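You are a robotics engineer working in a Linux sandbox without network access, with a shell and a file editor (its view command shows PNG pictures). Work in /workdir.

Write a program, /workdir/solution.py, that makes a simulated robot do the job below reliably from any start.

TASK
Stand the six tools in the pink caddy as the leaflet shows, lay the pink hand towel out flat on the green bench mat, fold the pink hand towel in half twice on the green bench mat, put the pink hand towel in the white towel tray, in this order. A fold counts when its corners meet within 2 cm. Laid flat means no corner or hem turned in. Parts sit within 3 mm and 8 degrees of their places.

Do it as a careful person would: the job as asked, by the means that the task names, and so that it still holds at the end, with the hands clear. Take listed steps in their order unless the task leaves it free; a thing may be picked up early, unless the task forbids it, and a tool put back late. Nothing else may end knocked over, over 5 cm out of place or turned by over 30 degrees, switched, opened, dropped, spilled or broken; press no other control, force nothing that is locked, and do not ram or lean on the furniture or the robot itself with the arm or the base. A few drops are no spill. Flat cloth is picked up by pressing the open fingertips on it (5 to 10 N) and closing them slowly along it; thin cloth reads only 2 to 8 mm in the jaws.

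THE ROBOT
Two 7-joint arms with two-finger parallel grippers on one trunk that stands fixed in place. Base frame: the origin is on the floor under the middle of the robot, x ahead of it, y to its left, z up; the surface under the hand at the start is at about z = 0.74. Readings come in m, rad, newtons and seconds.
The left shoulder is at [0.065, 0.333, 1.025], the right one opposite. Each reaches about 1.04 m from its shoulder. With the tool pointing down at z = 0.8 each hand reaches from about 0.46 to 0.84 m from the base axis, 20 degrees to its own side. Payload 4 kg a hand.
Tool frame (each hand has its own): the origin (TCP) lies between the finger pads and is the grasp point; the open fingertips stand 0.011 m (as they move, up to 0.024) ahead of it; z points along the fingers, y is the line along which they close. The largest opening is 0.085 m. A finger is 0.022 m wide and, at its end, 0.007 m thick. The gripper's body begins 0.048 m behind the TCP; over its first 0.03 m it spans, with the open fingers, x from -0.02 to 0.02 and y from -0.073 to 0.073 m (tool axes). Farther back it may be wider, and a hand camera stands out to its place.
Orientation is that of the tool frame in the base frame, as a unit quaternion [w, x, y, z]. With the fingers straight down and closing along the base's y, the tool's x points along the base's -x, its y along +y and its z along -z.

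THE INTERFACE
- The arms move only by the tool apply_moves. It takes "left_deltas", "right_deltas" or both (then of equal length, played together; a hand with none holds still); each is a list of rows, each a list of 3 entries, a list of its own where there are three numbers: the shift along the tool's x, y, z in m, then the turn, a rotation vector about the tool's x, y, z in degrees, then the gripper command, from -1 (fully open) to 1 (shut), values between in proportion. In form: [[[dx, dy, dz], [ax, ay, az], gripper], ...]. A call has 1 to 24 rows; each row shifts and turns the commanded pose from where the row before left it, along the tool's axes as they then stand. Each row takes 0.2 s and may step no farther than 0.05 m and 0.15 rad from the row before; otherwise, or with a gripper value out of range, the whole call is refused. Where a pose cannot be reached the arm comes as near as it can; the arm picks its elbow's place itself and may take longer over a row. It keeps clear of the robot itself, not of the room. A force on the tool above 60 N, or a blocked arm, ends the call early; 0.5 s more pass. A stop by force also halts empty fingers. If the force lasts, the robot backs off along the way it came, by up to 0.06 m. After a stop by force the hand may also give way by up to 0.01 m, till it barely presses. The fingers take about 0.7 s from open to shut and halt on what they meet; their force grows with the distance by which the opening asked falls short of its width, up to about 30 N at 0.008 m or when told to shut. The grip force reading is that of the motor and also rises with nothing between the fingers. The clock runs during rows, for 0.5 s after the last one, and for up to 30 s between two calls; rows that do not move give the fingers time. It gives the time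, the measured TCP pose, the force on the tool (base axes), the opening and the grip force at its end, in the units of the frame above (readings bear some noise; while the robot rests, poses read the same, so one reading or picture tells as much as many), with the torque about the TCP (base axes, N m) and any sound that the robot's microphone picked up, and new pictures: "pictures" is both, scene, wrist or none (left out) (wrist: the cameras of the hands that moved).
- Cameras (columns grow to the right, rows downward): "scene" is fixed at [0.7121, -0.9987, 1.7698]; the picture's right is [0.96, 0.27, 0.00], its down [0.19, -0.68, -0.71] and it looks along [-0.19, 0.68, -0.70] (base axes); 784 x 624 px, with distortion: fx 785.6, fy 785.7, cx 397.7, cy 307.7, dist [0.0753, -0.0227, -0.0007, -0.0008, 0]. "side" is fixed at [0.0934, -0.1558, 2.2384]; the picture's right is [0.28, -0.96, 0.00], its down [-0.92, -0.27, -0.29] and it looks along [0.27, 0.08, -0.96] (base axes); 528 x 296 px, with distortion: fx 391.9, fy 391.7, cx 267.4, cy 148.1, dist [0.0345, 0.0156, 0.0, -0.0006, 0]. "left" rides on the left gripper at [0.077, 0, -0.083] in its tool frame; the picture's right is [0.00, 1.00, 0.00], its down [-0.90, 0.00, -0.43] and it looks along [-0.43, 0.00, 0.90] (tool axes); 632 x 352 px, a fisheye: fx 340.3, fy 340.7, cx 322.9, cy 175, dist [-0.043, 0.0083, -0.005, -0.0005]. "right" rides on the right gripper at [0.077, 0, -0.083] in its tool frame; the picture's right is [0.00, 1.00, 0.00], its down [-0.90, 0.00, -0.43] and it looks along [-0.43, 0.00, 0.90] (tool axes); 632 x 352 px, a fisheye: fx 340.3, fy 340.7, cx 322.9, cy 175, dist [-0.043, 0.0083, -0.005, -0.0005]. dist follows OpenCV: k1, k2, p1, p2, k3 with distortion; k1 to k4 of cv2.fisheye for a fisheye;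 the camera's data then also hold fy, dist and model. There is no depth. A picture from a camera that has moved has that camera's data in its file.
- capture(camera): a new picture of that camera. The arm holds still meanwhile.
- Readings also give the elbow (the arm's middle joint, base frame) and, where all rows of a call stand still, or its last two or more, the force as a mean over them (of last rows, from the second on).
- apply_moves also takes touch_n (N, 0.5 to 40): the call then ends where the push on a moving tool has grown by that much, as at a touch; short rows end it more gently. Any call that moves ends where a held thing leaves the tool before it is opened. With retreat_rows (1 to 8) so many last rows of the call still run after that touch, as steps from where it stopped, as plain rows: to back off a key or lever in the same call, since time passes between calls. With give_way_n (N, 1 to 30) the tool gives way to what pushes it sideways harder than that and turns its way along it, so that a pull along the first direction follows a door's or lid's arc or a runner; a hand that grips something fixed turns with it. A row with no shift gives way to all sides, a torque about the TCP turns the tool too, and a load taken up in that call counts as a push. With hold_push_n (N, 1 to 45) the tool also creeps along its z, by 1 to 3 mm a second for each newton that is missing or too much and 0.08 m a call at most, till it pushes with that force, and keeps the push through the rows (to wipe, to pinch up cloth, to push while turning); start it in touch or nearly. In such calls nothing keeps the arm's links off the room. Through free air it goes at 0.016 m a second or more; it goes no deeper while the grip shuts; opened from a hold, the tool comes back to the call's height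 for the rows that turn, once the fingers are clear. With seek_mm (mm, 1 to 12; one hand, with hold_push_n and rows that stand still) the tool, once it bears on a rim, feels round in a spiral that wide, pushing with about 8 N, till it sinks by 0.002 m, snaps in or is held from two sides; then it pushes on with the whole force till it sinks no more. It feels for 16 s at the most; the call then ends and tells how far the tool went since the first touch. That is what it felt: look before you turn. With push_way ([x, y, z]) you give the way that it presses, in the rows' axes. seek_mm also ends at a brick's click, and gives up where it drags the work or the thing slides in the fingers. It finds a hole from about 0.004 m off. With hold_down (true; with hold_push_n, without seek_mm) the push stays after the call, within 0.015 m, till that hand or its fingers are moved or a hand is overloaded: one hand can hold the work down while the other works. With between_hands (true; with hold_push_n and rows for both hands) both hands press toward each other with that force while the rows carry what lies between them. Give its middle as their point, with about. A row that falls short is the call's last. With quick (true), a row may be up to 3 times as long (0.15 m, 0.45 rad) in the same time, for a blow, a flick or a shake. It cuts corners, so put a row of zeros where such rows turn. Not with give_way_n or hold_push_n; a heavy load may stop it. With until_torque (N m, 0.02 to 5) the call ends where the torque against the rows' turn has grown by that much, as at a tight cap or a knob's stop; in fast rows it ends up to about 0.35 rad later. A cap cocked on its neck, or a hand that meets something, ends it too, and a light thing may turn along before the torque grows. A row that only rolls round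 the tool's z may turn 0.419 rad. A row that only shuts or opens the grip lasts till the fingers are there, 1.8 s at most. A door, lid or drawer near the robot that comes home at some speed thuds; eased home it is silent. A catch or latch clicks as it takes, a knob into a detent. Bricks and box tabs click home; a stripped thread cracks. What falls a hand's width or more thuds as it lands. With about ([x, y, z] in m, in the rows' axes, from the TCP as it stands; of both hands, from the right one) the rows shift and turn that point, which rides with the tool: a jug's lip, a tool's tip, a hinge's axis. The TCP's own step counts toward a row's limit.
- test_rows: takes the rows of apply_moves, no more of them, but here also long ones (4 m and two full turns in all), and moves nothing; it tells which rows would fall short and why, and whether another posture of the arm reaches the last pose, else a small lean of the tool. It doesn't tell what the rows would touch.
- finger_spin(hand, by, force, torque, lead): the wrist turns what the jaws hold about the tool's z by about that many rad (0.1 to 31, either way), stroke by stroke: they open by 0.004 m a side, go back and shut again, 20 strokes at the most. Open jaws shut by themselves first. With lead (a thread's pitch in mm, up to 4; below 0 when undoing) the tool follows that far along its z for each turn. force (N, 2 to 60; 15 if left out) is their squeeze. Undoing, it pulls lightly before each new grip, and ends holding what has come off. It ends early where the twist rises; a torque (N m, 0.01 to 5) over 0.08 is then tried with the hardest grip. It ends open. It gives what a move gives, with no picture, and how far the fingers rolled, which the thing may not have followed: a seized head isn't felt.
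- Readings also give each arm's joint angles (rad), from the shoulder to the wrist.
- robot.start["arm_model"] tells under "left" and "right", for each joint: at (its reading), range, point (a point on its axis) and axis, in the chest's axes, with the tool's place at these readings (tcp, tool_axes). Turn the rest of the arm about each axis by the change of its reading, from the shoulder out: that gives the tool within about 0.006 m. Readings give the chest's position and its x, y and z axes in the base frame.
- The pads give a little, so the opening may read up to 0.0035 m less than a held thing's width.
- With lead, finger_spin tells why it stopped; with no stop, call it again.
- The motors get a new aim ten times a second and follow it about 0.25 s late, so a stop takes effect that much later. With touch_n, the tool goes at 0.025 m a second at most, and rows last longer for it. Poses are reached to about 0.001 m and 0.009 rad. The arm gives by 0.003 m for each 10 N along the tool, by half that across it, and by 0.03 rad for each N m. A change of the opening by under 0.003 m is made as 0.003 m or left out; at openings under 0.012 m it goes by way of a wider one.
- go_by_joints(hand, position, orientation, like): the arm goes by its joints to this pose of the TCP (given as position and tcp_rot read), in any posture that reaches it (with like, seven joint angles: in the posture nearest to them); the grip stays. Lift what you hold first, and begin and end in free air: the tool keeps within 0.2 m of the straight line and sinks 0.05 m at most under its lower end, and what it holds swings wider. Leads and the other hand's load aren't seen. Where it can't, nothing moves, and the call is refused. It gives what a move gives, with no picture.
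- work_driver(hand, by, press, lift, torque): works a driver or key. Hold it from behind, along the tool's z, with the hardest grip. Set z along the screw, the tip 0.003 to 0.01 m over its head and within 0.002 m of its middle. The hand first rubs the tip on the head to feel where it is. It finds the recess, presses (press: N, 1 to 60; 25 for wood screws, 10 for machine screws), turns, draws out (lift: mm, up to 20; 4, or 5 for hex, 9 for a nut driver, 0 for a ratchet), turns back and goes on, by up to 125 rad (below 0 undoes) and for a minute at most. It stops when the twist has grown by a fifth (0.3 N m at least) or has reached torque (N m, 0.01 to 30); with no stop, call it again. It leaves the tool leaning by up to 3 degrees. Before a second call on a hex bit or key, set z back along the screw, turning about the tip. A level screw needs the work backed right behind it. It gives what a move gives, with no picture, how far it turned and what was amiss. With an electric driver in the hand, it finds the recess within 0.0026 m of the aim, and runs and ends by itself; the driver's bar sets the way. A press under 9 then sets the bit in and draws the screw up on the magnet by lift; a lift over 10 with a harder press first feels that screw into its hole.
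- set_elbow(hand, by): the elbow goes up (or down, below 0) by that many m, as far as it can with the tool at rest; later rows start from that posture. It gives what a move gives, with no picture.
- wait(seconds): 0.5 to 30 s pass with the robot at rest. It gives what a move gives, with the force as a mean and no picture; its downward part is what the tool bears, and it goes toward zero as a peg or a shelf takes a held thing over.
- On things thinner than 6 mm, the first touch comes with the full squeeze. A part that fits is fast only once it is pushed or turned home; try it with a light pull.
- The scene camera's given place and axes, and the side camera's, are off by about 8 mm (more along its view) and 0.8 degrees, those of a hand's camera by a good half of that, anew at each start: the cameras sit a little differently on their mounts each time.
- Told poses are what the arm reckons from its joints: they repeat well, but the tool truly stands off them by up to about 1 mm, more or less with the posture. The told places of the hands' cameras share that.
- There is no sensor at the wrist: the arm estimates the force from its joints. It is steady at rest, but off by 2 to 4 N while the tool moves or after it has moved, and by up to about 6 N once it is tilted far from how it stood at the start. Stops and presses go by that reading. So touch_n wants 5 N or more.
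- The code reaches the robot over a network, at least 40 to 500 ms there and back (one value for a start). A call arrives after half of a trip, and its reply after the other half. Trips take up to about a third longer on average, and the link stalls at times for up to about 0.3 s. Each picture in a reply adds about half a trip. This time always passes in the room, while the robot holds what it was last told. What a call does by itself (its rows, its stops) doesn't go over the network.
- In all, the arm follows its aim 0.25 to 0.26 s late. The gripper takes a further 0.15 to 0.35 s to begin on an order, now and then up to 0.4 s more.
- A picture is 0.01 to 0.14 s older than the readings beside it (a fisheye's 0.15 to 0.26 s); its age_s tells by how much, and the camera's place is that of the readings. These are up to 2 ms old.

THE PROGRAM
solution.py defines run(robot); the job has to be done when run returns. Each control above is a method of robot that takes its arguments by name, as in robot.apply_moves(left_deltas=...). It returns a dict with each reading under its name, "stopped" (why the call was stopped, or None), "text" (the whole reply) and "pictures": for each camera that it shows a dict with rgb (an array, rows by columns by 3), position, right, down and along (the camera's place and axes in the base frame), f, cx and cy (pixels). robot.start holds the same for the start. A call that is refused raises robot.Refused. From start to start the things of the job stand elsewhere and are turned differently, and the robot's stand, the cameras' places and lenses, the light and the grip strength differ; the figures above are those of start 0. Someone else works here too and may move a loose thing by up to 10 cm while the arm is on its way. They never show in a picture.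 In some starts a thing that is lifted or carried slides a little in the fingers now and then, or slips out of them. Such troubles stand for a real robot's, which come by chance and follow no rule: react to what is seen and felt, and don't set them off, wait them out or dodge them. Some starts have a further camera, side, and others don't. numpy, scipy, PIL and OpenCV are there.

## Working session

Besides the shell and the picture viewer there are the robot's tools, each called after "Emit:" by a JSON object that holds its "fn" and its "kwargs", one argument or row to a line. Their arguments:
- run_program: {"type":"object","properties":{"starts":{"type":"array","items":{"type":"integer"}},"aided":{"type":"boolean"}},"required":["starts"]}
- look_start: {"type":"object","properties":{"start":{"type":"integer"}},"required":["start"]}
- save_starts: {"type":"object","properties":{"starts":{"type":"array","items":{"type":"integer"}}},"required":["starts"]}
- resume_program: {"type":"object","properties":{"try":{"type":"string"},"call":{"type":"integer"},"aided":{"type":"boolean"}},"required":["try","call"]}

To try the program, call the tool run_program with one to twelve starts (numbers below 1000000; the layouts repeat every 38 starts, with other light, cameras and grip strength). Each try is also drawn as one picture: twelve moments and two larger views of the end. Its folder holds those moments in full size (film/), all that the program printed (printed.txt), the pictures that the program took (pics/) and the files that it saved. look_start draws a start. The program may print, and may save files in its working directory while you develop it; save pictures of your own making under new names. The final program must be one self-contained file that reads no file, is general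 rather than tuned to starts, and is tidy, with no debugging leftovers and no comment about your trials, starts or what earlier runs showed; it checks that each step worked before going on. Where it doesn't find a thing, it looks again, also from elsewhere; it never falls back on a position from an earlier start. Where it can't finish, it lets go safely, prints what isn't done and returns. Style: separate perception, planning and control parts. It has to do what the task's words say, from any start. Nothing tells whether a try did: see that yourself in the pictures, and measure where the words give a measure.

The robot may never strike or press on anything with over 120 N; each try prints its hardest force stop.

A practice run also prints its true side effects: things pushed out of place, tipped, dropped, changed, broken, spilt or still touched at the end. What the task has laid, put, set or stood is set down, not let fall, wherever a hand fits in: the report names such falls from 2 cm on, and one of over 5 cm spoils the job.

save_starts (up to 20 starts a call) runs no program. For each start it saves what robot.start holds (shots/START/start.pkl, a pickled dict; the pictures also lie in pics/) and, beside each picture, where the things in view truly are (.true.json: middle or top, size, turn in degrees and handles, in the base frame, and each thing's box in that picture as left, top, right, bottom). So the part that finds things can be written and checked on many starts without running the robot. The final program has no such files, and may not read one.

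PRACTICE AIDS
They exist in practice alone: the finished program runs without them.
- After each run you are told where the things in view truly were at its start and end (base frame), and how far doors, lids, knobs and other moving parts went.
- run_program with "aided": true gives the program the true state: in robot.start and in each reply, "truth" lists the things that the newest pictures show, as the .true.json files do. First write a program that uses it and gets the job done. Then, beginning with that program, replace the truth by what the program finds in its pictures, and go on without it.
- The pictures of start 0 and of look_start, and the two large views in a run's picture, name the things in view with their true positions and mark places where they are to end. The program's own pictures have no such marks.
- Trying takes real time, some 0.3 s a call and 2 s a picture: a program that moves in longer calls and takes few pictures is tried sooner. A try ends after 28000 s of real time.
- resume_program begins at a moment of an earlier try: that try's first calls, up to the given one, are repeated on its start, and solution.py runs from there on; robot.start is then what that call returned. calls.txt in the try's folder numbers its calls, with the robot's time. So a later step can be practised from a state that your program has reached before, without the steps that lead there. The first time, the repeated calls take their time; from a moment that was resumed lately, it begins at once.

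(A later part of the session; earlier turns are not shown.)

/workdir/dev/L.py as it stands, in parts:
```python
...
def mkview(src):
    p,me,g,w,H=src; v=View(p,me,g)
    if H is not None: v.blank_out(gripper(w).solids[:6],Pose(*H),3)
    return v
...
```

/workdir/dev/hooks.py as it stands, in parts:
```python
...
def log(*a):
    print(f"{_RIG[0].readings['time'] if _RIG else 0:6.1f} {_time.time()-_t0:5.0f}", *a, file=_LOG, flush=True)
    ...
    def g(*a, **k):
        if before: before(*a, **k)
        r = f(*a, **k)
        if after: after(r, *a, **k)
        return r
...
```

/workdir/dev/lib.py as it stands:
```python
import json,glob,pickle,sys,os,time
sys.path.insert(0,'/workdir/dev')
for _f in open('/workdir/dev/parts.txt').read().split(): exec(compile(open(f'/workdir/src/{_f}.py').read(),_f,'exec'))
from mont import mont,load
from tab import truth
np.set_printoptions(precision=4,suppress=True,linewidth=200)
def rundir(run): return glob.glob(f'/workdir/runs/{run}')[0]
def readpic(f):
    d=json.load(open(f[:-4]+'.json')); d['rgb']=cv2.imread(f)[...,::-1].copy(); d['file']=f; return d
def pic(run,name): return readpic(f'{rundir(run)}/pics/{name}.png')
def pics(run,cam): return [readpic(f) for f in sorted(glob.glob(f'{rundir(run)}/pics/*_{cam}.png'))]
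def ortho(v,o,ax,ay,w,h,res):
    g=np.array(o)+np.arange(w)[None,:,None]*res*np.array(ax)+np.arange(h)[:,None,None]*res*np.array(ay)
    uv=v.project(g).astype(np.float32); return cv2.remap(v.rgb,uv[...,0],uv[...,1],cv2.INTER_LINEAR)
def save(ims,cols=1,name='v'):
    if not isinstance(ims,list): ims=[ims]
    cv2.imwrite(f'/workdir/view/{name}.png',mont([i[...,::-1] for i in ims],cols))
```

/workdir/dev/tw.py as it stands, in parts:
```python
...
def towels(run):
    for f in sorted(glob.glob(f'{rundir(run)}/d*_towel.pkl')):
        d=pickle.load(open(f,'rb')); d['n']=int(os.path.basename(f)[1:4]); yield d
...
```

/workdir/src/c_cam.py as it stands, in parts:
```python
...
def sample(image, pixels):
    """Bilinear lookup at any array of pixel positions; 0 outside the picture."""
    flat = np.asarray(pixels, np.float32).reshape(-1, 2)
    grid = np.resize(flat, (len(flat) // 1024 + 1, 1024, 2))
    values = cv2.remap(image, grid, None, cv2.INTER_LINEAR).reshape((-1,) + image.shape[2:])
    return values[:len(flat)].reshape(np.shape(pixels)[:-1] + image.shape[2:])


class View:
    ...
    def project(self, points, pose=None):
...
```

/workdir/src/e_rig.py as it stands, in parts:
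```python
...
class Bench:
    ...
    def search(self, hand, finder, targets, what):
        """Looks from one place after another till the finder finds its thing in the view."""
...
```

View /workdir/view/v.png

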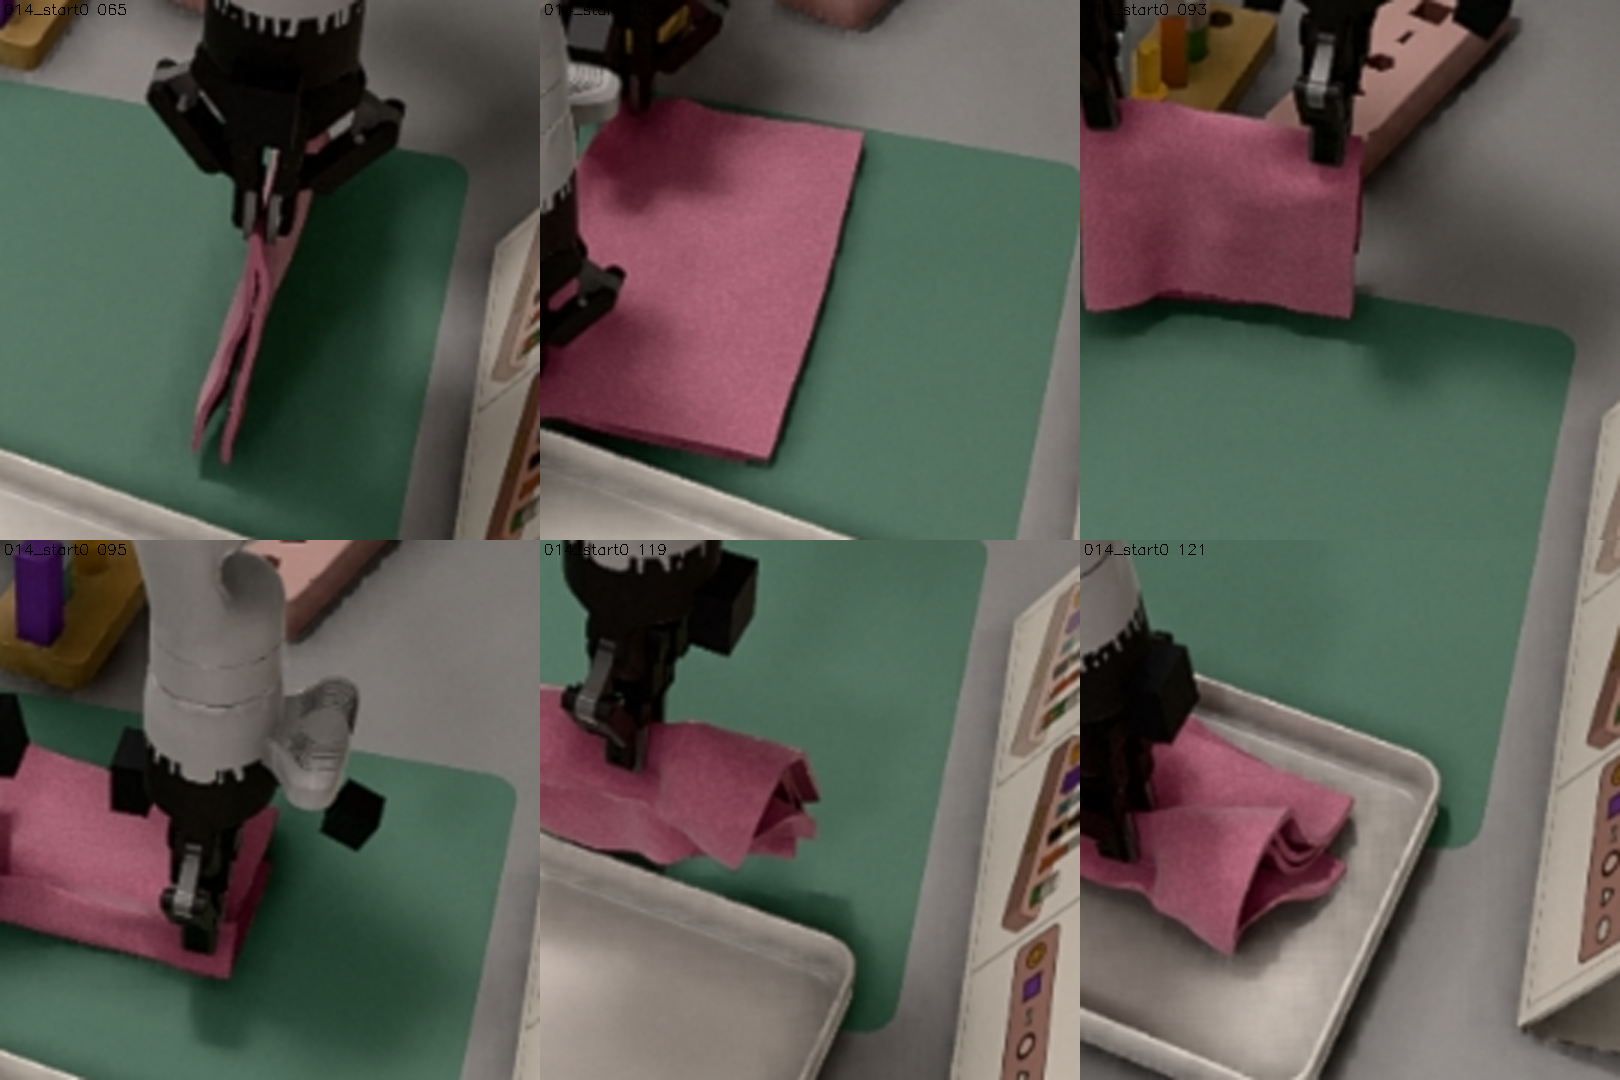

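```bash
cd /workdir && cat > dev/fc.py <<'E'
import sys,re,glob,ast,numpy as np
# corners along the lay's way (relative to their mean), across, and height, for each fold/stow
for f in sorted(sum([glob.glob(f'/workdir/runs/{p}/log.txt') for p in sys.argv[2:]],[]),key=lambda f:int(f.split('start')[-1].split('/')[0].split('_')[0])):
    way=None; g=''
    for l in open(f):
        if 'CARRY' in l: way=float(l.split(' way ')[1].split()[0]); end=np.array(l.split(' end [')[1].split(']')[0].split(),float)*1000; row=[]
        m=re.findall(r' w=([0-9.]+)',l)
        if 'hold_push' in l and m and float(m[0])<0.03: g='/'.join('%.0f'%(float(x)*1e3) for x in m)
        if 'TOWEL' in l and way is not None:
            c=np.array(ast.literal_eval(re.search(r'\[\[.*?\]\]',l).group()),float); tag=l.split('TOWEL')[1].split()[0]
            u=np.array([np.cos(np.radians(way)),np.sin(np.radians(way))]); v=np.array([-u[1],u[0]])
            row.append(tag[:2]+' '+' '.join('%4.0f^%-2.0f'%(-(p[:2]-end)@u,p[2]-740) for p in c))
            if tag=='look' and len(row)==3 and abs(abs(way)-float(sys.argv[1]))<40: print(f.split('/')[-2][9:].ljust(3),g.ljust(5),' | '.join(row),'| x',((c[:,:2]-c[:,:2].mean(0))@v).round().astype(int))
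E
python3 dev/fc.py 90 '014_*' ; python3 dev/fc.py 180 '014_*'; grep -n -B3 -A2 "60 N\|force" runs/014_start0/log.txt runs/014_start90/log.txt | cut -c1-250 | head -30; cat runs/014_start0/printed.txt | tail -5; grep -i "stop" runs/014_start0/calls.txt | head
```

```text
0   9/8   ha  188^16  159^15  152^22  207^30 | la  119^7   112^3    79^3   113^19 | lo   93^7    85^3    53^3    87^19 | x [-4 -7  7  5]
0   17    ha  159^59  136^49  135^74  162^73 | la   75^13   74^7    41^7    71^25 | lo   78^14   77^7    44^7    72^26 | x [-4 -4 10 -2]
3   11/8  ha  183^14  153^14  149^21  193^28 | la  117^8   113^3    74^3   110^17 | lo   93^8    89^3    50^3    87^17 | x [-3 -7  4  7]
3   15    ha  147^37  119^37  131^3   153^44 | la   94^19   77^13  107^7    98^28 | lo   94^18   79^13  108^7    94^28 | x [-6  7  6 -6]
8   4/6   ha  214^3   108^3   150^17  209^22 | la  167^3    71^2    92^3   119^12 | lo  143^3    47^2    68^3    95^11 | x [-31 -28  30  30]
8   14    ha  152^20  137^17  109^79  165^69 | la  129^34  126^15   50^7    92^15 | lo  127^33  125^13   47^7    88^16 | x [-20 -18  20  18]
21  9/8   ha  181^14  159^14  146^21  207^30 | la  115^7   109^3    82^3   109^25 | lo   97^7    91^3    64^3    92^25 | x [-5 -8  8  4]
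21  14    ha  138^46  118^36   96^20  156^63 | la   89^18   87^13   80^7    85^29 | lo   88^18   87^13   79^7    82^30 | x [ 1 -2 -6  6]
40  9     ha  189^9   165^11  154^36  206^16 | la  129^5   117^3    70^6   136^15 | lo  103^5    92^3    45^7   110^15 | x [-12  -5  26 -10]
40  16    ha  142^63  134^56  130^72  151^72 | la   77^13   73^9    46^7    81^25 | lo   73^13   71^9    46^8    78^27 | x [-8 -3 15 -4]
48  9     ha  184^7   158^10  136^28  196^16 | la  130^4   116^3    74^5   128^11 | lo  100^4    88^3    44^6    98^11 | x [-16  -8  20   5]
48  20    ha  138^54  130^51  130^87  152^64 | la   80^11   77^7    41^9    86^18 | lo   72^11   68^7    33^15   77^18 | x [-11  -7  15   2]
56  8     ha  178^6   157^10  139^32  206^13 | la  127^7   117^4    72^3   135^13 | lo   96^7    86^4    41^3   103^14 | x [-12  -4  23  -7]
56  17    ha  146^63  135^54  133^85  159^72 | la   74^12   69^7    -7^10   79^18 | lo   72^12   68^7   -37^7    76^18 | x [-4 -2  3  4]
82  8/9   ha  182^10  162^9   154^36  204^37 | la  120^8   113^3    68^3   103^12 | lo   91^8    84^3    40^3    74^15 | x [ -8 -12  12   8]
82  12    ha  141^35  128^29   95^55  146^55 | la  104^17  100^11   47^6    90^29 | lo  104^17  100^11   47^6    89^29 | x [ 0 -2 -5  8]
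90  10/8  ha  165^8   148^11  143^19  179^25 | la  115^6   110^5    79^4   104^20 | lo   96^6    90^5    60^4    82^21 | x [-6  0  4  2]
90  12    ha  135^42  124^39  125^23  146^63 | la   89^17   82^14   95^10   76^28 | lo   89^17   82^14   95^10   75^28 | x [-6 -2 10 -2]
0   4/4   ha  193^16  179^20  197^17  206^16 | la  143^3   140^3   154^8   153^13 | lo  141^3   140^3   154^8   150^13 | x [-138  138  140 -140]
3   5/4   ha  197^15  190^17  196^19  211^15 | la  142^3   143^3   155^8   154^12 | lo  135^3   119^3   131^8   146^12 | x [-140  138  140 -138]
8   4/9   ha  199^17  191^15  205^17  218^19 | la  142^3   148^3   157^8   159^12 | lo  117^3   136^3   144^8   132^15 | x [-140  138  140 -137]
21  4/4   ha  199^17  189^18  201^20  216^21 | la  144^3   126^3   148^6   155^13 | lo  121^3   106^3   128^6   132^14 | x [-139  140  138 -138]
40  4/4   ha  193^19  184^17  192^23  216^18 | la  129^3   149^3   161^6   142^12 | lo  109^3   129^3   141^6   123^12 | x [-141  138  141 -137]
48  4/4   ha  192^12  184^19  190^20  206^10 | la  128^3   144^3   159^3   148^9  | lo  108^3   121^3   134^3   128^9  | x [-140  139  139 -137]
56  4/4   ha  191^20  196^13  217^19  205^20 | la  127^3   149^3   157^9   150^5  | lo  106^3   134^3   142^9   129^5  | x [-140  138  140 -137]
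82  4/4   ha  212^17  188^17  205^23  230^23 | la  125^3   151^3   159^12  139^7  | lo  108^3   136^3   144^13  122^6  | x [-138  138  138 -138]
88  4/4   ha  179^20  192^16  198^20  205^15 | la  125^3   141^3   154^6   151^4  | lo  106^3   116^3   127^7   132^4  | x [-141  137  142 -137]
90  8/8   ha  194^15  178^13  186^16  209^15 | la  148^3   148^3   154^7   158^13 | lo  132^3   133^3   139^7   142^13 | x [-140  138  140 -136]
runs/014_start0/log.txt-31-  68.2    98   #21 apply 5 {'hold_push_n': 8} | l [0.4973, -0.0126, 0.7676] e=[0. 0. 0.] [0. 0. 0.] F=[-1.2, -2.0, 7.7] w=0.0044 gf=29.4 | r [0.5969, -0.1696, 0.7678] e=[1.3 0.9 3. ] [-0.2  0.1 -0. ] F=[1.6, 1.7, 7.9] w=0.0
runs/014_start0/log.txt-32-  69.9   103   #22 apply 5  | l [0.4961, -0.008, 0.7826] e=[0. 0. 0.] [0. 0. 0.] F=[-0.1, 0.5, -0.2] w=0.0044 gf=29.6 | r [0.5946, -0.1704, 0.7851] e=[0. 0. 0.] [0. 0. 0.] F=[1.7, 2.3, -0.6] w=0.0044 gf=29.7  
runs/014_start0/log.txt-33-  75.3   123   #23 apply 24  | l [0.1815, 0.0683, 1.0867] e=[ 0.  -0.6  0.7] [ 0.1  0.1 -0.3] F=[0.5, 0.6, -1.2] w=0.0044 gf=30.1 | r [0.1818, -0.1193, 1.086] e=[ 0.3 -0.4  0. ] [-0.2  0.  -0.2] F=[0.7, 0.5, -0.8] w=0.0044 
runs/014_start0/log.txt:34:  77.9   132   #24 apply 8 {'touch_n': 5} | l [0.1815, 0.0962, 1.0869] e=[0. 0. 0.] [0. 0. 0.] F=[-2.4, -1.8, -0.1] w=0.0044 gf=29.8 | r [0.182, -0.1469, 1.0864] e=[0. 0. 0.] [0. 0. 0.] F=[1.0, 4.2, -1.7] w=0.0044 gf=29.5 s
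runs/014_start0/log.txt-35-  83.3   153   #25 apply 24  | l [0.5578, 0.095, 0.788] e=[-0.7  1.5 -1. ] [-0.1 -0.2  0.2] F=[-0.5, -1.9, -1.0] w=0.0044 gf=29.8 | r [0.5585, -0.1455, 0.7885] e=[ 0.  -2.  -0.5] [-0.1 -0.1 -0. ] F=[1.1, 1.2, 0.0] w=0.0044 
runs/014_start0/log.txt-36-  84.2   157   #26 apply 1  | l [0.5586, 0.0945, 0.774] e=[0.1 1.  0. ] [-0.  -0.2  0.2] F=[0.1, -2.1, 0.8] w=0.0044 gf=29.8 | r [0.5588, -0.1453, 0.7743] e=[ 0.3 -1.8  0.3] [-0.  0. -0.] F=[1.4, 0.4, 0.3] w=0.0044 gf=29.7 
runs/014_start0/log.txt:37:  85.8   163   #27 apply 4 {'touch_n': 7} | l [0.5588, 0.0947, 0.768] e=[0. 0. 0.] [0. 0. 0.] F=[0.9, -0.2, 3.0] w=0.0044 gf=30.0 | r [0.5582, -0.1452, 0.7684] e=[0. 0. 0.] [0. 0. 0.] F=[1.3, 0.3, 1.7] w=0.0044 gf=29.3 stop
runs/014_start0/log.txt-38-  88.2   171   #28 apply 9 {'hold_push_n': 6} | l [0.5825, 0.0943, 0.7632] e=[0. 0. 0.] [0. 0. 0.] F=[-2.7, 0.7, 4.7] w=0.0552 gf=0.8 | r [0.5827, -0.1448, 0.7636] e=[0. 0. 0.] [0. 0. 0.] F=[-0.1, 1.0, 3.6] w=0.0557 gf=0.2 
runs/014_start0/log.txt-39-  89.8   175   #29 apply 5 {'hold_push_n': 6} | l [0.6071, 0.0941, 0.7631] e=[-0.4 -0.2 -0.1] [-0.2  0.1  0.1] F=[-4.4, 0.4, 6.4] w=0.0552 gf=1.8 | r [0.6072, -0.1439, 0.7632] e=[-0.5  0.9 -0.4] [-0.1  0.1  0. ] F=[-1.5, 1.
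--
runs/014_start0/log.txt-63- 140.8   271   #49 apply 16  | l [0.4019, 0.0945, 0.7786] e=[0. 0. 0.] [0. 0. 0.] F=[-0.7, -0.1, 9.9] w=0.0039 gf=30.0 | r [0.4015, -0.1442, 0.7754] e=[0.7 1.7 1.4] [ 0.   0.5 -0. ] F=[0.7, 2.9, 5.0] w=0.0039 gf=30.4  
runs/014_start0/log.txt-64- 140.8   273   #50 capture scene
runs/014_start0/log.txt-65- 140.8   273 TOWEL laid [[544, 110, 743], [541, -167, 743], [555, -167, 748], [554, 111, 753]] sides [277, 15, 278, 14] diag [277, 278] open 0.48 top 0.77
runs/014_start0/log.txt:66: 143.1   284   #51 apply 4  | l [0.402, 0.0933, 0.78] e=[0. 0. 0.] [0. 0. 0.] F=[-1.0, 0.5, -0.9] w=0.0223 gf=0.1 | r [0.4076, -0.1439, 0.777] e=[0. 0. 0.] [0. 0. 0.] F=[0.5, 0.1, -0.8] w=0.0221 gf=0.0 stopped in row 2 (rig
runs/014_start0/log.txt-67- 144.5   288   #52 apply 4  | l [0.3764, 0.094, 0.7794] e=[-0.6  0.7 -0.6] [0. 0. 0.] F=[0.1, -0.3, -0.2] w=0.0223 gf=0.1 | r [0.3828, -0.1435, 0.7777] e=[0.2 0.4 0.7] [-0.5  0.2 -0. ] F=[0.4, 0.7, -0.2] w=0.0223 gf=0.3  
runs/014_start0/log.txt-68- 145.8   290   #53 apply 3  | l [0.3613, 0.0936, 0.7946] e=[-0.7  0.3 -0.4] [0. 0. 0.] F=[-1.5, 0.0, -1.5] w=0.0223 gf=0.1 | r [0.368, -0.1436, 0.7927] e=[0.4 0.3 0.7] [-0.5  0.2 -0. ] F=[1.2, 0.5, 0.0] w=0.0223 gf=0.1  
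--
runs/014_start0/log.txt-120- 238.1   510   #96 apply 9  | r [0.521, -0.3211, 0.7862] e=[-0.3 -0.4 -0.3] [-0.3 -0.1  0.4] F=[0.6, -0.3, 3.7] w=0.0145 gf=22.5  
runs/014_start0/log.txt-121- 238.1   512   #97 capture scene
runs/014_start0/log.txt-122- 238.1   512 TOWEL laid [[629, -264, 753], [629, -265, 747], [635, -300, 747], [632, -269, 765]] sides [6, 36, 36, 13] diag [37, 19] open 0.21 top 0.803
runs/014_start0/log.txt:123: 239.8   519   #98 apply 4 {'touch_n': 7} | r [0.5221, -0.3212, 0.7838] e=[0. 0. 0.] [0. 0. 0.] F=[1.0, 0.2, 3.2] w=0.0145 gf=22.6 stopped in row 4 (right hand): the force on the tool changed 
runs/014_start0/log.txt-124- 242.2   530   #99 apply 9 {'hold_push_n': 6} | r [0.5169, -0.3502, 0.7759] e=[0. 0. 0.] [0. 0. 0.] F=[0.9, 1.9, 2.5] w=0.0651 gf=1.5  
runs/014_start0/log.txt-125- 243.7   535   #100 apply 4  | r [0.5165, -0.3503, 0.835] e=[-0.4 -0.1 -0.9] [ 0.3 -0.  -0. ] F=[1.1, 1.3, -1.8] w=0.0649 gf=0.1  
--
runs/014_start90/log.txt-31-  75.0   115   #21 apply 5 {'hold_push_n': 8} | l [0.5407, 0.0495, 0.7675] e=[0. 0. 0.] [0. 0. 0.] F=[0.3, -1.3, 7.8] w=0.0044 gf=25.4 | r [0.5572, -0.1278, 0.7703] e=[1.  0.5 3.2] [0.2 0.2 0.1] F=[0.2, -0.8, 8.1] w=0.0065
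runs/014_start90/log.txt-32-  76.6   123   #22 apply 5  | l [0.5375, 0.0509, 0.783] e=[0. 0. 0.] [0. 0. 0.] F=[-0.9, 0.2, 0.2] w=0.0044 gf=25.9 | r [0.5555, -0.1283, 0.7888] e=[-0.1 -0.1  0.4] [ 0.   0.2 -0.1] F=[0.5, -2.0, 1.0] w=0.0061 gf=11.1  
runs/014_start90/log.txt-33-  81.8   142   #23 apply 21  | l [0.2301, 0.0908, 1.085] e=[-1.4  1.1 -1. ] [0.2 0.1 0.2] F=[-1.3, 1.4, 0.9] w=0.0044 gf=25.7 | r [0.2314, -0.0884, 1.0864] e=[-0.1  1.3  0.4] [-0.1  0.1  0.1] F=[1.3, 1.1, 1.0] w=0.0061 gf=
runs/014_start90/log.txt:34:  83.7   150   #24 apply 9 {'touch_n': 5} | l [0.2302, 0.1043, 1.0853] e=[0. 0. 0.] [0. 0. 0.] F=[-1.6, -1.6, 0.8] w=0.0044 gf=25.3 | r [0.2308, -0.1018, 1.0868] e=[0. 0. 0.] [0. 0. 0.] F=[-0.2, 2.6, 0.6] w=0.0061 gf=11.2 
runs/014_start90/log.txt-35-  89.1   168   #25 apply 24  | l [0.6088, 0.1008, 0.7901] e=[0.3 0.8 1.1] [-0.  -0.3 -0.1] F=[-1.0, 0.3, 1.0] w=0.0044 gf=25.8 | r [0.6085, -0.1021, 0.7885] e=[ 0.  -2.1 -0.5] [-0.2  0.2 -0. ] F=[1.0, 0.1, 0.9] w=0.0061 gf
runs/014_start90/log.txt-36-  90.1   173   #26 apply 1  | l [0.6083, 0.1012, 0.7744] e=[-0.2  1.2  0.4] [-0.1 -0.4 -0. ] F=[-0.7, 0.9, 0.0] w=0.0044 gf=26.3 | r [0.6081, -0.1022, 0.7746] e=[-0.4 -2.2  0.6] [ 0.   0.2 -0. ] F=[0.7, 0.2, 1.8] w=0.0061 
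```

```bash
cd /workdir && sed -n 76,104p runs/014_start0/log.txt | cut -c1-330; grep SHEET runs/014_start99/log.txt | cut -c1-200;  grep -h "mat \|tray" runs/014_start99/log.txt | cut -c1-200
```

```text
 160.0   305 TOWEL look [[542, 107, 743], [541, -170, 743], [555, -171, 748], [551, 108, 753]] sides [277, 15, 279, 13] diag [278, 278] open 0.51 top 0.76
 160.0   305 SHEET [[372, 107], [380, -168], [557, -168], [553, 112]] sides [275. 177. 280. 181.] dent 2.7 blunt [1. 1. 4. 3.] area 0.502
 160.0   306 CARRY right [ 0.3918 -0.0304  0.7682] yaw 1 cost 0.6 left [ 0.535  -0.0281  0.7664] yaw -179 cost 0.0 way -90 end [ 0.465  -0.0694] drag 0.05
 162.4   308   #61 apply 1  | l [0.479, -0.0247, 1.1471] e=[-0.5  0.3  0. ] [ 0.  -0.2 -0. ] F=[0.0, -0.2, -1.7] w=0.0499 gf=0.0 | r [0.4054, -0.3952, 1.0404] e=[ 0.4 -0.2  0.4] [0.2 0.1 0.1] F=[-0.2, 1.9, -0.7] w=0.0504 gf=0.0  
 164.5   309   #62 go_by   | l [0.535, -0.0279, 0.921] e=[-0.   0.2 -0.4] [-0.   0.3  0.1] F=[-0.9, 0.1, 0.7] w=0.0499 gf=0.0  
 165.9   310   #63 apply 4  | l [0.5347, -0.0282, 0.8259] e=[-0.3 -0.1 -0.5] [-0.1 -0.2  0.1] F=[0.0, 0.5, -0.7] w=0.0499 gf=0.0  
 172.2   315   #64 go_by   | r [0.3915, -0.0302, 0.9232] e=[-0.3  0.2 -0. ] [ 0.  -0.2  0. ] F=[2.2, 0.6, -0.8] w=0.0504 gf=0.1  
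 173.7   317   #65 apply 4  | r [0.3921, -0.0301, 0.8283] e=[0.3 0.3 0.1] [ 0.  -0.2  0. ] F=[0.6, -0.2, -0.1] w=0.0504 gf=0.0  
 174.9   319   #66 apply 3  | l [0.5351, -0.0282, 0.7802] e=[ 0.1 -0.1 -0.2] [-0.1 -0.2  0.1] F=[-0.6, -1.2, 0.1] w=0.0499 gf=0.1 | r [0.3916, -0.0301, 0.7819] e=[-0.2  0.3 -0.3] [ 0.  -0.1  0. ] F=[1.2, 0.0, 0.6] w=0.0504 gf=0.1  
 176.5   323   #67 apply 5 {'touch_n': 10} | l [0.5356, -0.0284, 0.7679] e=[ 0.6 -0.3  3.5] [-0.1 -0.1  0.1] F=[-1.0, -0.2, 4.6] w=0.0504 gf=0.8 | r [0.3917, -0.03, 0.7683] e=[-0.1  0.4  2.1] [ 0.  -0.2  0. ] F=[0.7, 0.7, 4.2] w=0.0504 gf=0.6  
 178.1   328   #68 apply 5 {'hold_push_n': 8} | l [0.5357, -0.0289, 0.767] e=[ 0.7 -0.8  2.6] [-0.1 -0.1  0.1] F=[-2.3, 1.0, 7.9] w=0.0508 gf=1.7 | r [0.3921, -0.03, 0.7676] e=[0.3 0.4 1.4] [-0.1 -0.2  0. ] F=[-0.8, 0.9, 7.4] w=0.0508 gf=0.8  
 181.7   344   #69 apply 5 {'hold_push_n': 8} | l [0.5362, -0.0294, 0.7705] e=[0. 0. 0.] [0. 0. 0.] F=[-0.8, -0.3, 9.2] w=0.0092 gf=29.8 | r [0.3928, -0.03, 0.7713] e=[0. 0. 0.] [0. 0. 0.] F=[0.5, -0.9, 8.3] w=0.0085 gf=21.9  
 183.4   353   #70 apply 5  | l [0.5336, -0.0266, 0.786] e=[0. 0. 0.] [0. 0. 0.] F=[0.0, 0.3, -1.1] w=0.0087 gf=29.4 | r [0.3904, -0.0308, 0.7892] e=[0. 0. 0.] [0. 0. 0.] F=[1.3, 1.4, -0.9] w=0.0085 gf=21.8  
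 186.0   364   #71 apply 10  | l [0.5346, 0.0939, 0.904] e=[ 0.5 -0.5  1.2] [ 0.2 -0.2  0.1] F=[-1.1, 0.8, -1.3] w=0.0087 gf=28.7 | r [0.3912, 0.0952, 0.9016] e=[ 0.3  0.8 -0.7] [ 0.2  0.2 -0.1] F=[1.1, 0.3, -1.1] w=0.0085 gf=21.0  
 186.0   366   #72 capture scene
 186.0   366 TOWEL hang [[546, 119, 756], [546, 90, 755], [557, 83, 762], [550, 138, 770]] sides [29, 15, 56, 24] diag [38, 50] open 0.11 top 0.898
 189.6   380   #73 apply 14  | l [0.5351, -0.0719, 0.7774] e=[0. 0. 0.] [0. 0. 0.] F=[-1.9, 1.0, 4.6] w=0.0087 gf=29.3 | r [0.3917, -0.0689, 0.7773] e=[0. 0. 0.] [0. 0. 0.] F=[-0.6, -0.6, 9.9] w=0.008 gf=21.7  
 189.6   382   #74 capture scene
 189.6   382 TOWEL laid [[549, 50, 747], [545, 43, 743], [560, 10, 743], [557, 44, 759]] sides [9, 36, 38, 16] diag [42, 20] open 0.26 top 0.775
 192.8   397   #75 apply 4  | l [0.5352, -0.0722, 0.7798] e=[ 0.1 -0.3  2.4] [ 0.2 -0.  -0. ] F=[0.8, 0.5, 1.3] w=0.0221 gf=0.0 | r [0.3916, -0.0691, 0.7802] e=[-0.1 -0.2  2.9] [-0.1 -0.1  0.1] F=[0.5, -0.6, 0.2] w=0.0221 gf=0.1  
 194.2   404   #76 apply 4  | l [0.535, -0.0934, 0.7766] e=[0. 0. 0.] [0. 0. 0.] F=[-1.5, 1.4, 5.3] w=0.0223 gf=1.0 | r [0.3914, -0.0928, 0.7756] e=[-0.3  1.1 -1.7] [0. 0. 0.] F=[2.1, 2.8, 4.1] w=0.0223 gf=0.9  
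 195.5   409   #77 apply 3  | l [0.5345, -0.109, 0.7886] e=[-0.5 -0.6 -3. ] [-0.1 -0.1  0.1] F=[-0.9, 1.3, -0.4] w=0.0221 gf=0.1 | r [0.3907, -0.1091, 0.7883] e=[0. 0. 0.] [0. 0. 0.] F=[1.5, 2.4, -0.5] w=0.0223 gf=0.0  
 196.9   412   #78 apply 4  | l [0.5343, -0.1098, 0.849] e=[-0.7 -1.4 -2.6] [-0.1 -0.1  0.1] F=[0.2, 0.0, -0.3] w=0.0221 gf=0.0 | r [0.3904, -0.1097, 0.8484] e=[-0.3 -0.6  0.1] [0. 0. 0.] F=[0.2, 1.9, -1.3] w=0.0223 gf=0.0  
 198.3   414   #79 apply 4  | r [0.3902, -0.1102, 0.927] e=[-0.2 -0.5  0.7] [0. 0. 0.] F=[0.9, 0.7, -0.1] w=0.0223 gf=0.1  
 204.9   421   #80 go_by   | r [0.4052, -0.395, 1.0396] e=[ 0.2  0.  -0.4] [-0.1 -0.  -0. ] F=[0.5, 0.7, -1.0] w=0.0223 gf=0.1  
 206.4   426   #81 apply 4  | l [0.5344, -0.1104, 0.9215] e=[-0.1 -0.5 -3.2] [-0.2 -0.2  0. ] F=[-1.5, 0.5, -1.1] w=0.0221 gf=0.2  
 208.0   428   #82 apply 1  | l [0.5348, -0.1104, 0.9225] e=[ 0.3 -0.5 -2.2] [-0.3 -0.2  0. ] F=[-0.3, -0.2, -2.4] w=0.0851 gf=0.1  
 210.0   430   #83 go_by   | l [0.4794, -0.0251, 1.1477] e=[-0.1 -0.1  0.6] [-0.2 -0.2 -0. ] F=[0.4, 0.2, -0.6] w=0.0851 gf=0.0  
 210.0   432   #84 capture left
  43.9    51 SHEET [[325, 187], [360, 47], [515, 7], [484, 224]] sides [144. 160. 219. 164.] dent 41.7 blunt [14.  3.  3.  7.] area 0.286
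 117.3   215 SHEET [[289, 31], [644, -15], [650, 224], [364, 304]] sides [357. 240. 297. 284.] dent 10.7 blunt [14.  5.  9.  4.] area 0.854
 176.4   354 SHEET [[341, 16], [651, -24], [651, 259], [343, 263]] sides [313. 283. 308. 247.] dent 53.2 blunt [35. 11.  3.  1.] area 0.873
 244.3   504 SHEET [[378, -6], [639, -10], [639, 265], [243, 268]] sides [261. 275. 396. 305.] dent 36.6 blunt [ 1.  2.  2. 38.] area 0.906
 311.7   660 SHEET [[303, 46], [585, -24], [623, 150], [338, 214]] sides [291. 178. 293. 172.] dent 59.0 blunt [29. 17.  2.  6.] area 0.527
 376.9   832 SHEET [[282, 204], [324, -4], [642, 51], [638, 219]] sides [212. 323. 168. 356.] dent 38.7 blunt [ 5. 14. 19.  3.] area 0.639
   0.0     1 mat [0.49 0.13 0.74] yaw 0.0 z [0. 0. 1.]
  43.9    51 mat [0.485 0.13  0.74 ] yaw 0.0 z [0. 0. 1.]
  43.9    53 tray None {'name': 'towel tray', 'top': [0.479, -0.223, 0.744], 'size': [0.209, 0.259], 'yaw': -76.0}
  48.5    61 tray [ 0.4795 -0.22    0.74  ] yaw -76.5 z [0. 0. 1.] {'name': 'towel tray', 'top': [0.479, -0.223, 0.744], 'size': [0.209, 0.259], 'yaw': -76.0}
```

```bash
cd /workdir && sed -n '1,6p;58,62p;82,86p' runs/014_start0/calls.txt | cut -c1-200; grep -n "stopped" runs/014_start0/log.txt | sed 's/|.*stopped/stopped/' | cut -c1-200; cat dev/tw.py; sed -n 1,103p src/c_cam.py
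```

```text
1 8.2 s go_by_joints
2 16.4 s go_by_joints
3 16.5 s capture
4 19.2 s go_by_joints
5 19.3 s capture
6 24.2 s go_by_joints
58 154.5 s apply_moves
59 160.0 s go_by_joints
60 160.1 s capture
61 162.4 s apply_moves
62 164.5 s go_by_joints
82 208.0 s apply_moves
83 210.0 s go_by_joints
84 210.1 s capture
85 211.8 s apply_moves
86 215.3 s go_by_joints
34:  77.9   132   #24 apply 8 {'touch_n': 5} stopped in row 8 (right hand): the force on the tool changed 
37:  85.8   163   #27 apply 4 {'touch_n': 7} stopped in row 4 (left hand): the force on the tool changed  
66: 143.1   284   #51 apply 4  stopped in row 2 (right hand): the force on the tool passed  
123: 239.8   519   #98 apply 4 {'touch_n': 7} stopped in row 4 (right hand): the force on the tool changed 
exec(open('/workdir/dev/L.py').read())
def towels(run):
    for f in sorted(glob.glob(f'{rundir(run)}/d*_towel.pkl')):
        d=pickle.load(open(f,'rb')); d['n']=int(os.path.basename(f)[1:4]); yield d
def topview(run,d,res=0.0014,W=340,H=340):
    v=mkview(d['view']); m=d['things']['bench mat'][0]; o=m+[0.235,0.24,0.003]
    im=ortho(v,o,[0,-1,0],[-1,0,0],W,H,res); f=lambda c:(int((o[1]-c[1])/res),int((o[0]-c[0])/res))
    for k,c in enumerate((d['truth'].get('pink hand towel') or {}).get('own_corners',[])): cv2.circle(im,f(c),3,(0,255,255),1); cv2.putText(im,str(k),(f(c)[0]+4,f(c)[1]),0,0.4,(255,255,0),1)
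    nxt=[g for g in sorted(glob.glob(f'{rundir(run)}/d*_carry.pkl')) if 0<=int(os.path.basename(g)[1:4])-d['n']<3][:1]
    for g in nxt:
        for h,P in pickle.load(open(g,'rb'))['holds'].items():
            P=Pose(*P)
            for sg in(-1,1): cv2.polylines(im,[np.array([f(P.to_world([x,sg*y,0.023])) for x,y in((-.011,.025),(.011,.025),(.011,.032),(-.011,.032))])],True,(0,0,0) if h=='left' else (0,0,255))
    cv2.putText(im,f"{run[4:]} #{d['n']} {(d['truth'].get('pink hand towel') or {}).get('lies_open')}",(3,14),0,0.5,(0,0,0),2)
    return im
if __name__=='__main__':
    rows=[[topview(r,d) for d in towels(r)] for r in sys.argv[1:]]; n=min(6,max(map(len,rows)))
    save([im for r in rows for im in r+[np.zeros_like(r[0])]*(-len(r)%n)],n)


# ======================================================================================
# Perception
# ======================================================================================


def grey_of(rgb, known=None):
    """The logarithm of the colour that the grey bench top has in a picture.

    With the grey that the same camera showed before, only the brightness is found anew.
    """
    pixels = np.log(cv2.blur(rgb, (5, 5))[::4, ::4].reshape(-1, 3) + 6.0)
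    pixels = pixels[pixels.mean(axis=1) > 4.2]
    grey = np.full(3, 5.1) if known is None else known
    for width in (0.25, 0.1, 0.05) if known is None else (0.06,):
        plain = pixels[np.ptp(pixels - grey, axis=1) < width]
        if len(plain) > 600:
            cast = np.median(plain - plain.mean(axis=1, keepdims=True), axis=0) if known is None else grey
            grey = cast - cast.mean() + np.median(plain.mean(axis=1))
    return grey


def ramp(value, low, high, soft):
    return np.clip((value - low) / soft + 0.5, 0, 1) * np.clip((high - value) / soft + 0.5, 0, 1)


def colour_match(tones, colour):
    """How well (0 to 1) the tones, as View.tones gives them, fit a named colour."""
    (hue, saturation, light), (hues, saturations, lights) = tones, COLOURS[colour]
    match = ramp(light, *lights, 0.06) * ramp(saturation, *saturations, 0.03)
    if hues:
        half = (hues[1] - hues[0]) / 2
        match = match * ramp(wrap(hue - hues[0] - half), -half, half, 3.0)
    return match.astype(np.float32)


def sample(image, pixels):
    """Bilinear lookup at any array of pixel positions; 0 outside the picture."""
    flat = np.asarray(pixels, np.float32).reshape(-1, 2)
    grid = np.resize(flat, (len(flat) // 1024 + 1, 1024, 2))
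    values = cv2.remap(image, grid, None, cv2.INTER_LINEAR).reshape((-1,) + image.shape[2:])
    return values[:len(flat)].reshape(np.shape(pixels)[:-1] + image.shape[2:])


class View:
    """One picture with its camera model."""

    def __init__(self, picture, mount_error=None, known_grey=None):
        self.rgb = np.ascontiguousarray(picture["rgb"], np.uint8)
        self.image = cv2.GaussianBlur(self.rgb.astype(np.float32), (0, 0), 0.7)
        self.grey = grey_of(self.rgb, known_grey)
        self.image_tones = self.tones(self.image)
        self.usable = np.ones(self.rgb.shape[:2], np.float32)
        self.matches = {}
        u, _, v = np.linalg.svd(np.array([picture["right"], picture["down"], picture["along"]], float).T)
        self.told = Pose(picture["position"], u @ v)
        self.pose = self.told if mount_error is None else self.told.nudged(mount_error)
        self.focal = np.array([picture["f"], picture.get("fy", picture["f"])], float)
        self.centre = np.array([picture["cx"], picture["cy"]], float)
        self.dist = np.array(picture.get("dist", np.zeros(5)), float)
        self.fisheye = picture.get("model") == "fisheye"

    def tones(self, colours):
        """Hue (degrees), saturation and lightness, with the camera's colour cast taken out."""
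        red, green, blue = np.moveaxis((colours + 6.0) * np.exp(-self.grey).astype(np.float32), -1, 0)
        light = np.maximum(np.maximum(red, green), blue)
        hue = np.degrees(np.arctan2(math.sqrt(3) * (green - blue), 2 * red - green - blue))
        return hue, (light - np.minimum(np.minimum(red, green), blue)) / (light + 0.03), light

    def match(self, colour):
        if colour not in self.matches:
            self.matches[colour] = colour_match(self.image_tones, colour) * self.usable
        return self.matches[colour]

    def blank_out(self, solids, pose, border):
        """Marks what these solids cover, and so many pixels around, as not to be used."""
        for solid in solids:
            hull = cv2.convexHull(np.round(self.project(pose.to_world(solid.corners))).astype(np.int32))
            cv2.fillConvexPoly(self.usable, hull, 0.0)
            cv2.polylines(self.usable, [hull], True, 0.0, 2 * border)
        self.matches = {}

    def project(self, points, pose=None):
        X, k = (pose or self.pose).to_local(points), self.dist
        if self.fisheye:
            r = np.hypot(X[..., 0], X[..., 1]) + 1e-12
            t = np.minimum(np.arctan2(r, X[..., 2]), 1.5)
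            t2 = t * t
            xy = X[..., :2] * (t * (1 + t2 * (k[0] + t2 * (k[1] + t2 * (k[2] + t2 * k[3])))) / r)[..., None]
        else:
            x, y = np.moveaxis(np.clip(X[..., :2] / np.maximum(X[..., 2:], 1e-3), -1.5, 1.5), -1, 0)
            r2 = x * x + y * y
            gain = 1 + r2 * (k[0] + r2 * (k[1] + r2 * k[4]))
            xy = np.stack([x * gain + 2 * k[2] * x * y + k[3] * (r2 + 2 * x * x),
                           y * gain + 2 * k[3] * x * y + k[2] * (r2 + 2 * y * y)], axis=-1)
        return xy * self.focal + self.centre

    def shows(self, colour, points):
        return sample(self.match(colour), self.project(points))

    def covers(self, points):
        return sample(self.usable, self.project(points))
```

```bash
cd /workdir && python3 - <<'E'
import cv2,glob,numpy as np
fs=sorted(glob.glob('runs/014_start99/pics/*_left.png'))[-5:-1]; print(fs)
ims=[cv2.imread(f) for f in fs]
cv2.imwrite('view/v.png',np.vstack([np.hstack(ims[:2]),np.hstack(ims[2:])]))
E
```

```text
['runs/014_start99/pics/085_left.png', 'runs/014_start99/pics/088_left.png', 'runs/014_start99/pics/117_left.png', 'runs/014_start99/pics/144_left.png']
```

View /workdir/view/v.png

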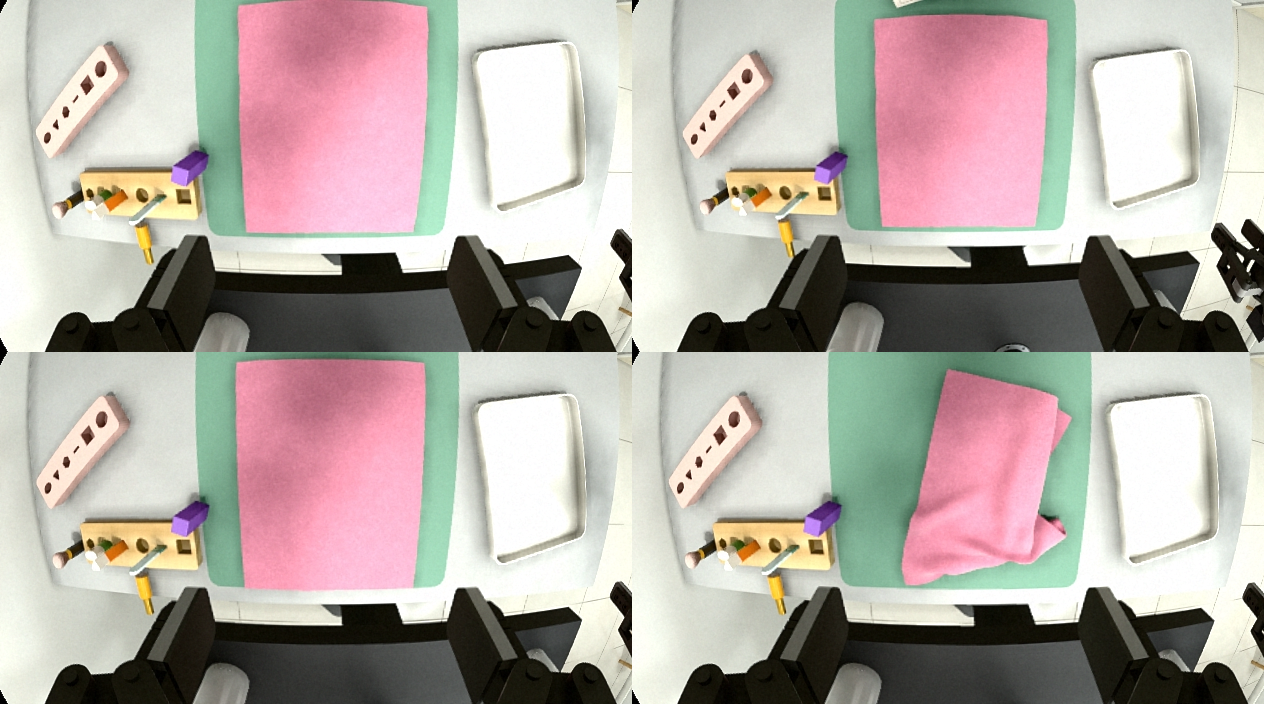

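```bash
cd /workdir && cat dev/L.py && cat > dev/t13.py <<'E'
exec(open('/workdir/dev/tw.py').read().split("if __name__")[0])
for run in ['014_start99','014_start0','014_start88','014_start8','014_start21','014_start56']:
  for d in towels(run):
    t=d['truth']['pink hand towel']
    if t['lies_open']<0.98: continue
    v=mkview(d['view']); c=np.array(t['own_corners']); s=np.linspace(.04,.96,30)
    P=np.array([(c[0]*(1-a)+c[1]*a)*(1-b)+(c[3]*(1-a)+c[2]*a)*b for a in s for b in s])
    T=[sample(x.astype(np.float32),v.project(P)) for x in v.image_tones]
    print(run,d['n'],[np.percentile(x,[0,5,50,95,100]).round(2).tolist() for x in T], np.exp(v.grey).round())
E
python3 dev/t13.py; sed -n 1,40p src/c_find.py
```

```text
exec(open('/workdir/dev/lib.py').read())
cal=pickle.load(open('/workdir/dev/cal005.pkl','rb'))
TN={t.name:t for t in TOOLS}
def true_world(T):
    W={}
    for t in TOOLS:
        x=T.get(t.name)
        if x and not x['tilt']: W[t]=upright(x['centre'],x['foot_top_z'][0],x['yaw'])
    for sh,n in((CADDY,'manicure caddy'),(BOARD,'left manicure caddy parts board')): W[sh]=upright(T[n]['centre'],0.74,T[n]['yaw'])
    W[MAT]=upright(T['green bench mat']['top'],0.74,0); W[TRAY]=upright(T['towel tray']['top'],0.74,T['towel tray']['yaw'])
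    return W
def overlay(s,sc=2,im=None,col=(0,255,255)):
    if im is None: im=cv2.resize(s.view.rgb,None,fx=sc,fy=sc,interpolation=cv2.INTER_CUBIC)
    for pts,al,c,mid,h in expected_edges(s):
        for u in s.view.project(s.pose.to_world(pts),s.camera): cv2.circle(im,(int((u[0]+.5)*sc),int((u[1]+.5)*sc)),1 if sc>2 else 0,col,-1)
    return im
def draw(v,W,sc=2):
    im=None
    for sh,P in W.items(): im=overlay(Sighting(v,sh,P,without(W,sh)),sc,im)
    return im

def err(P,Q,per=360):
    if P is None: return 'None'
    return f"({(P.p[0]-Q.p[0])*1e3:.1f},{(P.p[1]-Q.p[1])*1e3:.1f},{(P.p[2]-Q.p[2])*1e3:.0f},{wrap(P.yaw-Q.yaw,per):.1f})"

def mkview(src):
    p,me,g,w,H=src; v=View(p,me,g)
    if H is not None: v.blank_out(gripper(w).solids[:6],Pose(*H),3)
    return v
def helds(pat):
    for f in sorted(glob.glob(f'/workdir/runs/{pat}_held.pkl')):
        d=pickle.load(open(f,'rb')); d['f']=f.split('/')[-2][:12]+'/'+f.split('/')[-1][:4]; d['tool']=TN[d['tool']]; d['held']=Pose(*d['held']); d['hand']=Pose(*d['hand']); yield d
def mount(run):
    l=[x for x in open(rundir(run)+'/log.txt') if ' calibrate' in x][0]; return np.array([float(t) for t in l.split('[')[1].split(']')[0].split()][:6])*1e-3
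def views(run,cam='left'):
    P=pics(run,cam); g=View(P[0]).grey; me=mount(run) if cam=='left' else None
    for p in P[1:]:
        v=View(p,me,g); v.file=p['file']; yield v
def crop(im,uv,half,sc):
    im=cv2.copyMakeBorder(im,half*sc,half*sc,half*sc,half*sc,0); x,y=int(uv[0]*sc),int(uv[1]*sc); return im[y:y+2*half*sc,x:x+2*half*sc]
014_start99 65 [[-39.85, -35.09, -19.79, -18.11, -17.25], [0.22, 0.24, 0.36, 0.38, 0.4], [0.83, 0.91, 1.14, 1.15, 1.15]] [227. 229. 219.]
014_start99 89 [[-37.8, -34.0, -19.58, -18.1, -17.17], [0.23, 0.25, 0.36, 0.39, 0.4], [0.82, 0.88, 1.13, 1.16, 1.17]] [224. 226. 216.]
014_start0 36 [[-19.9, -19.54, -18.81, -17.57, -16.64], [0.35, 0.36, 0.36, 0.4, 0.41], [0.88, 0.94, 1.22, 1.27, 1.3]] [164. 166. 163.]
014_start88 63 [[-19.88, -19.3, -18.45, -16.98, -16.03], [0.34, 0.35, 0.37, 0.4, 0.42], [0.8, 0.86, 1.08, 1.28, 1.36]] [190. 191. 181.]
014_start88 87 [[-19.96, -19.4, -18.47, -16.85, -15.78], [0.34, 0.35, 0.37, 0.4, 0.42], [0.79, 0.85, 1.09, 1.31, 1.35]] [185. 186. 176.]
014_start8 36 [[-21.51, -20.97, -19.75, -16.32, -14.17], [0.33, 0.34, 0.35, 0.39, 0.41], [0.88, 0.93, 1.21, 1.32, 1.33]] [196. 188. 175.]
014_start8 61 [[-21.31, -20.42, -18.87, -16.34, -15.07], [0.34, 0.35, 0.37, 0.39, 0.4], [0.88, 0.93, 1.1, 1.25, 1.31]] [185. 178. 165.]
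014_start21 61 [[-21.08, -20.06, -18.82, -17.12, -15.85], [0.35, 0.36, 0.38, 0.42, 0.43], [0.89, 0.92, 1.15, 1.32, 1.37]] [150. 153. 156.]
014_start56 59 [[-21.56, -20.2, -18.67, -16.94, -15.69], [0.36, 0.37, 0.38, 0.44, 0.47], [0.74, 0.82, 1.09, 1.28, 1.33]] [156. 147. 136.]


# ---------------------------------------------------------------- finding things


class Chart:
    """A grid over a part of the bench; rows run along x, columns along y."""

    def __init__(self, low, high, cell):
        self.low, self.cell = np.array(low[:2], float), cell
        self.xy = np.moveaxis(np.mgrid[low[0]:high[0]:cell, low[1]:high[1]:cell], 0, -1)

    def index(self, xy):
        """Column and row of places on the bench."""
        return ((np.asarray(xy)[..., :2] - self.low) / self.cell)[..., ::-1]

    def place(self, index):
        return self.low + np.asarray(index, float)[..., ::-1] * self.cell

    def shows(self, views, colours, z):
        points = at_height(self.xy, z)
        return np.max([view.shows(colour, points) for view in views for colour in colours], axis=0)


def bench_chart(mat, cell):
    return Chart(mat.p[:2] + [BENCH_FRONT - 0.02, -0.75], mat.p[:2] + [0.26, 0.63], cell)


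def off_footprint(shape, pose, xy):
    """How far places on the bench lie outside an upright thing's footprint; below 0 inside."""
    solid = shape.solids[0]
    return (pose.to_local(at_height(xy, 0.0))[..., :2] @ solid.normals[:-2, :2].T - solid.offsets[:-2]).max(axis=-1)


def best_stamp(shape, evidence, chart, yaws, band, ring):
    """Where the footprint has most evidence in a band inside its rim and least in a ring outside.

    Gives the pose and the difference of the two means.
    """
    count = math.ceil((np.linalg.norm(shape.footprint, axis=1).max() + ring) / chart.cell)
```

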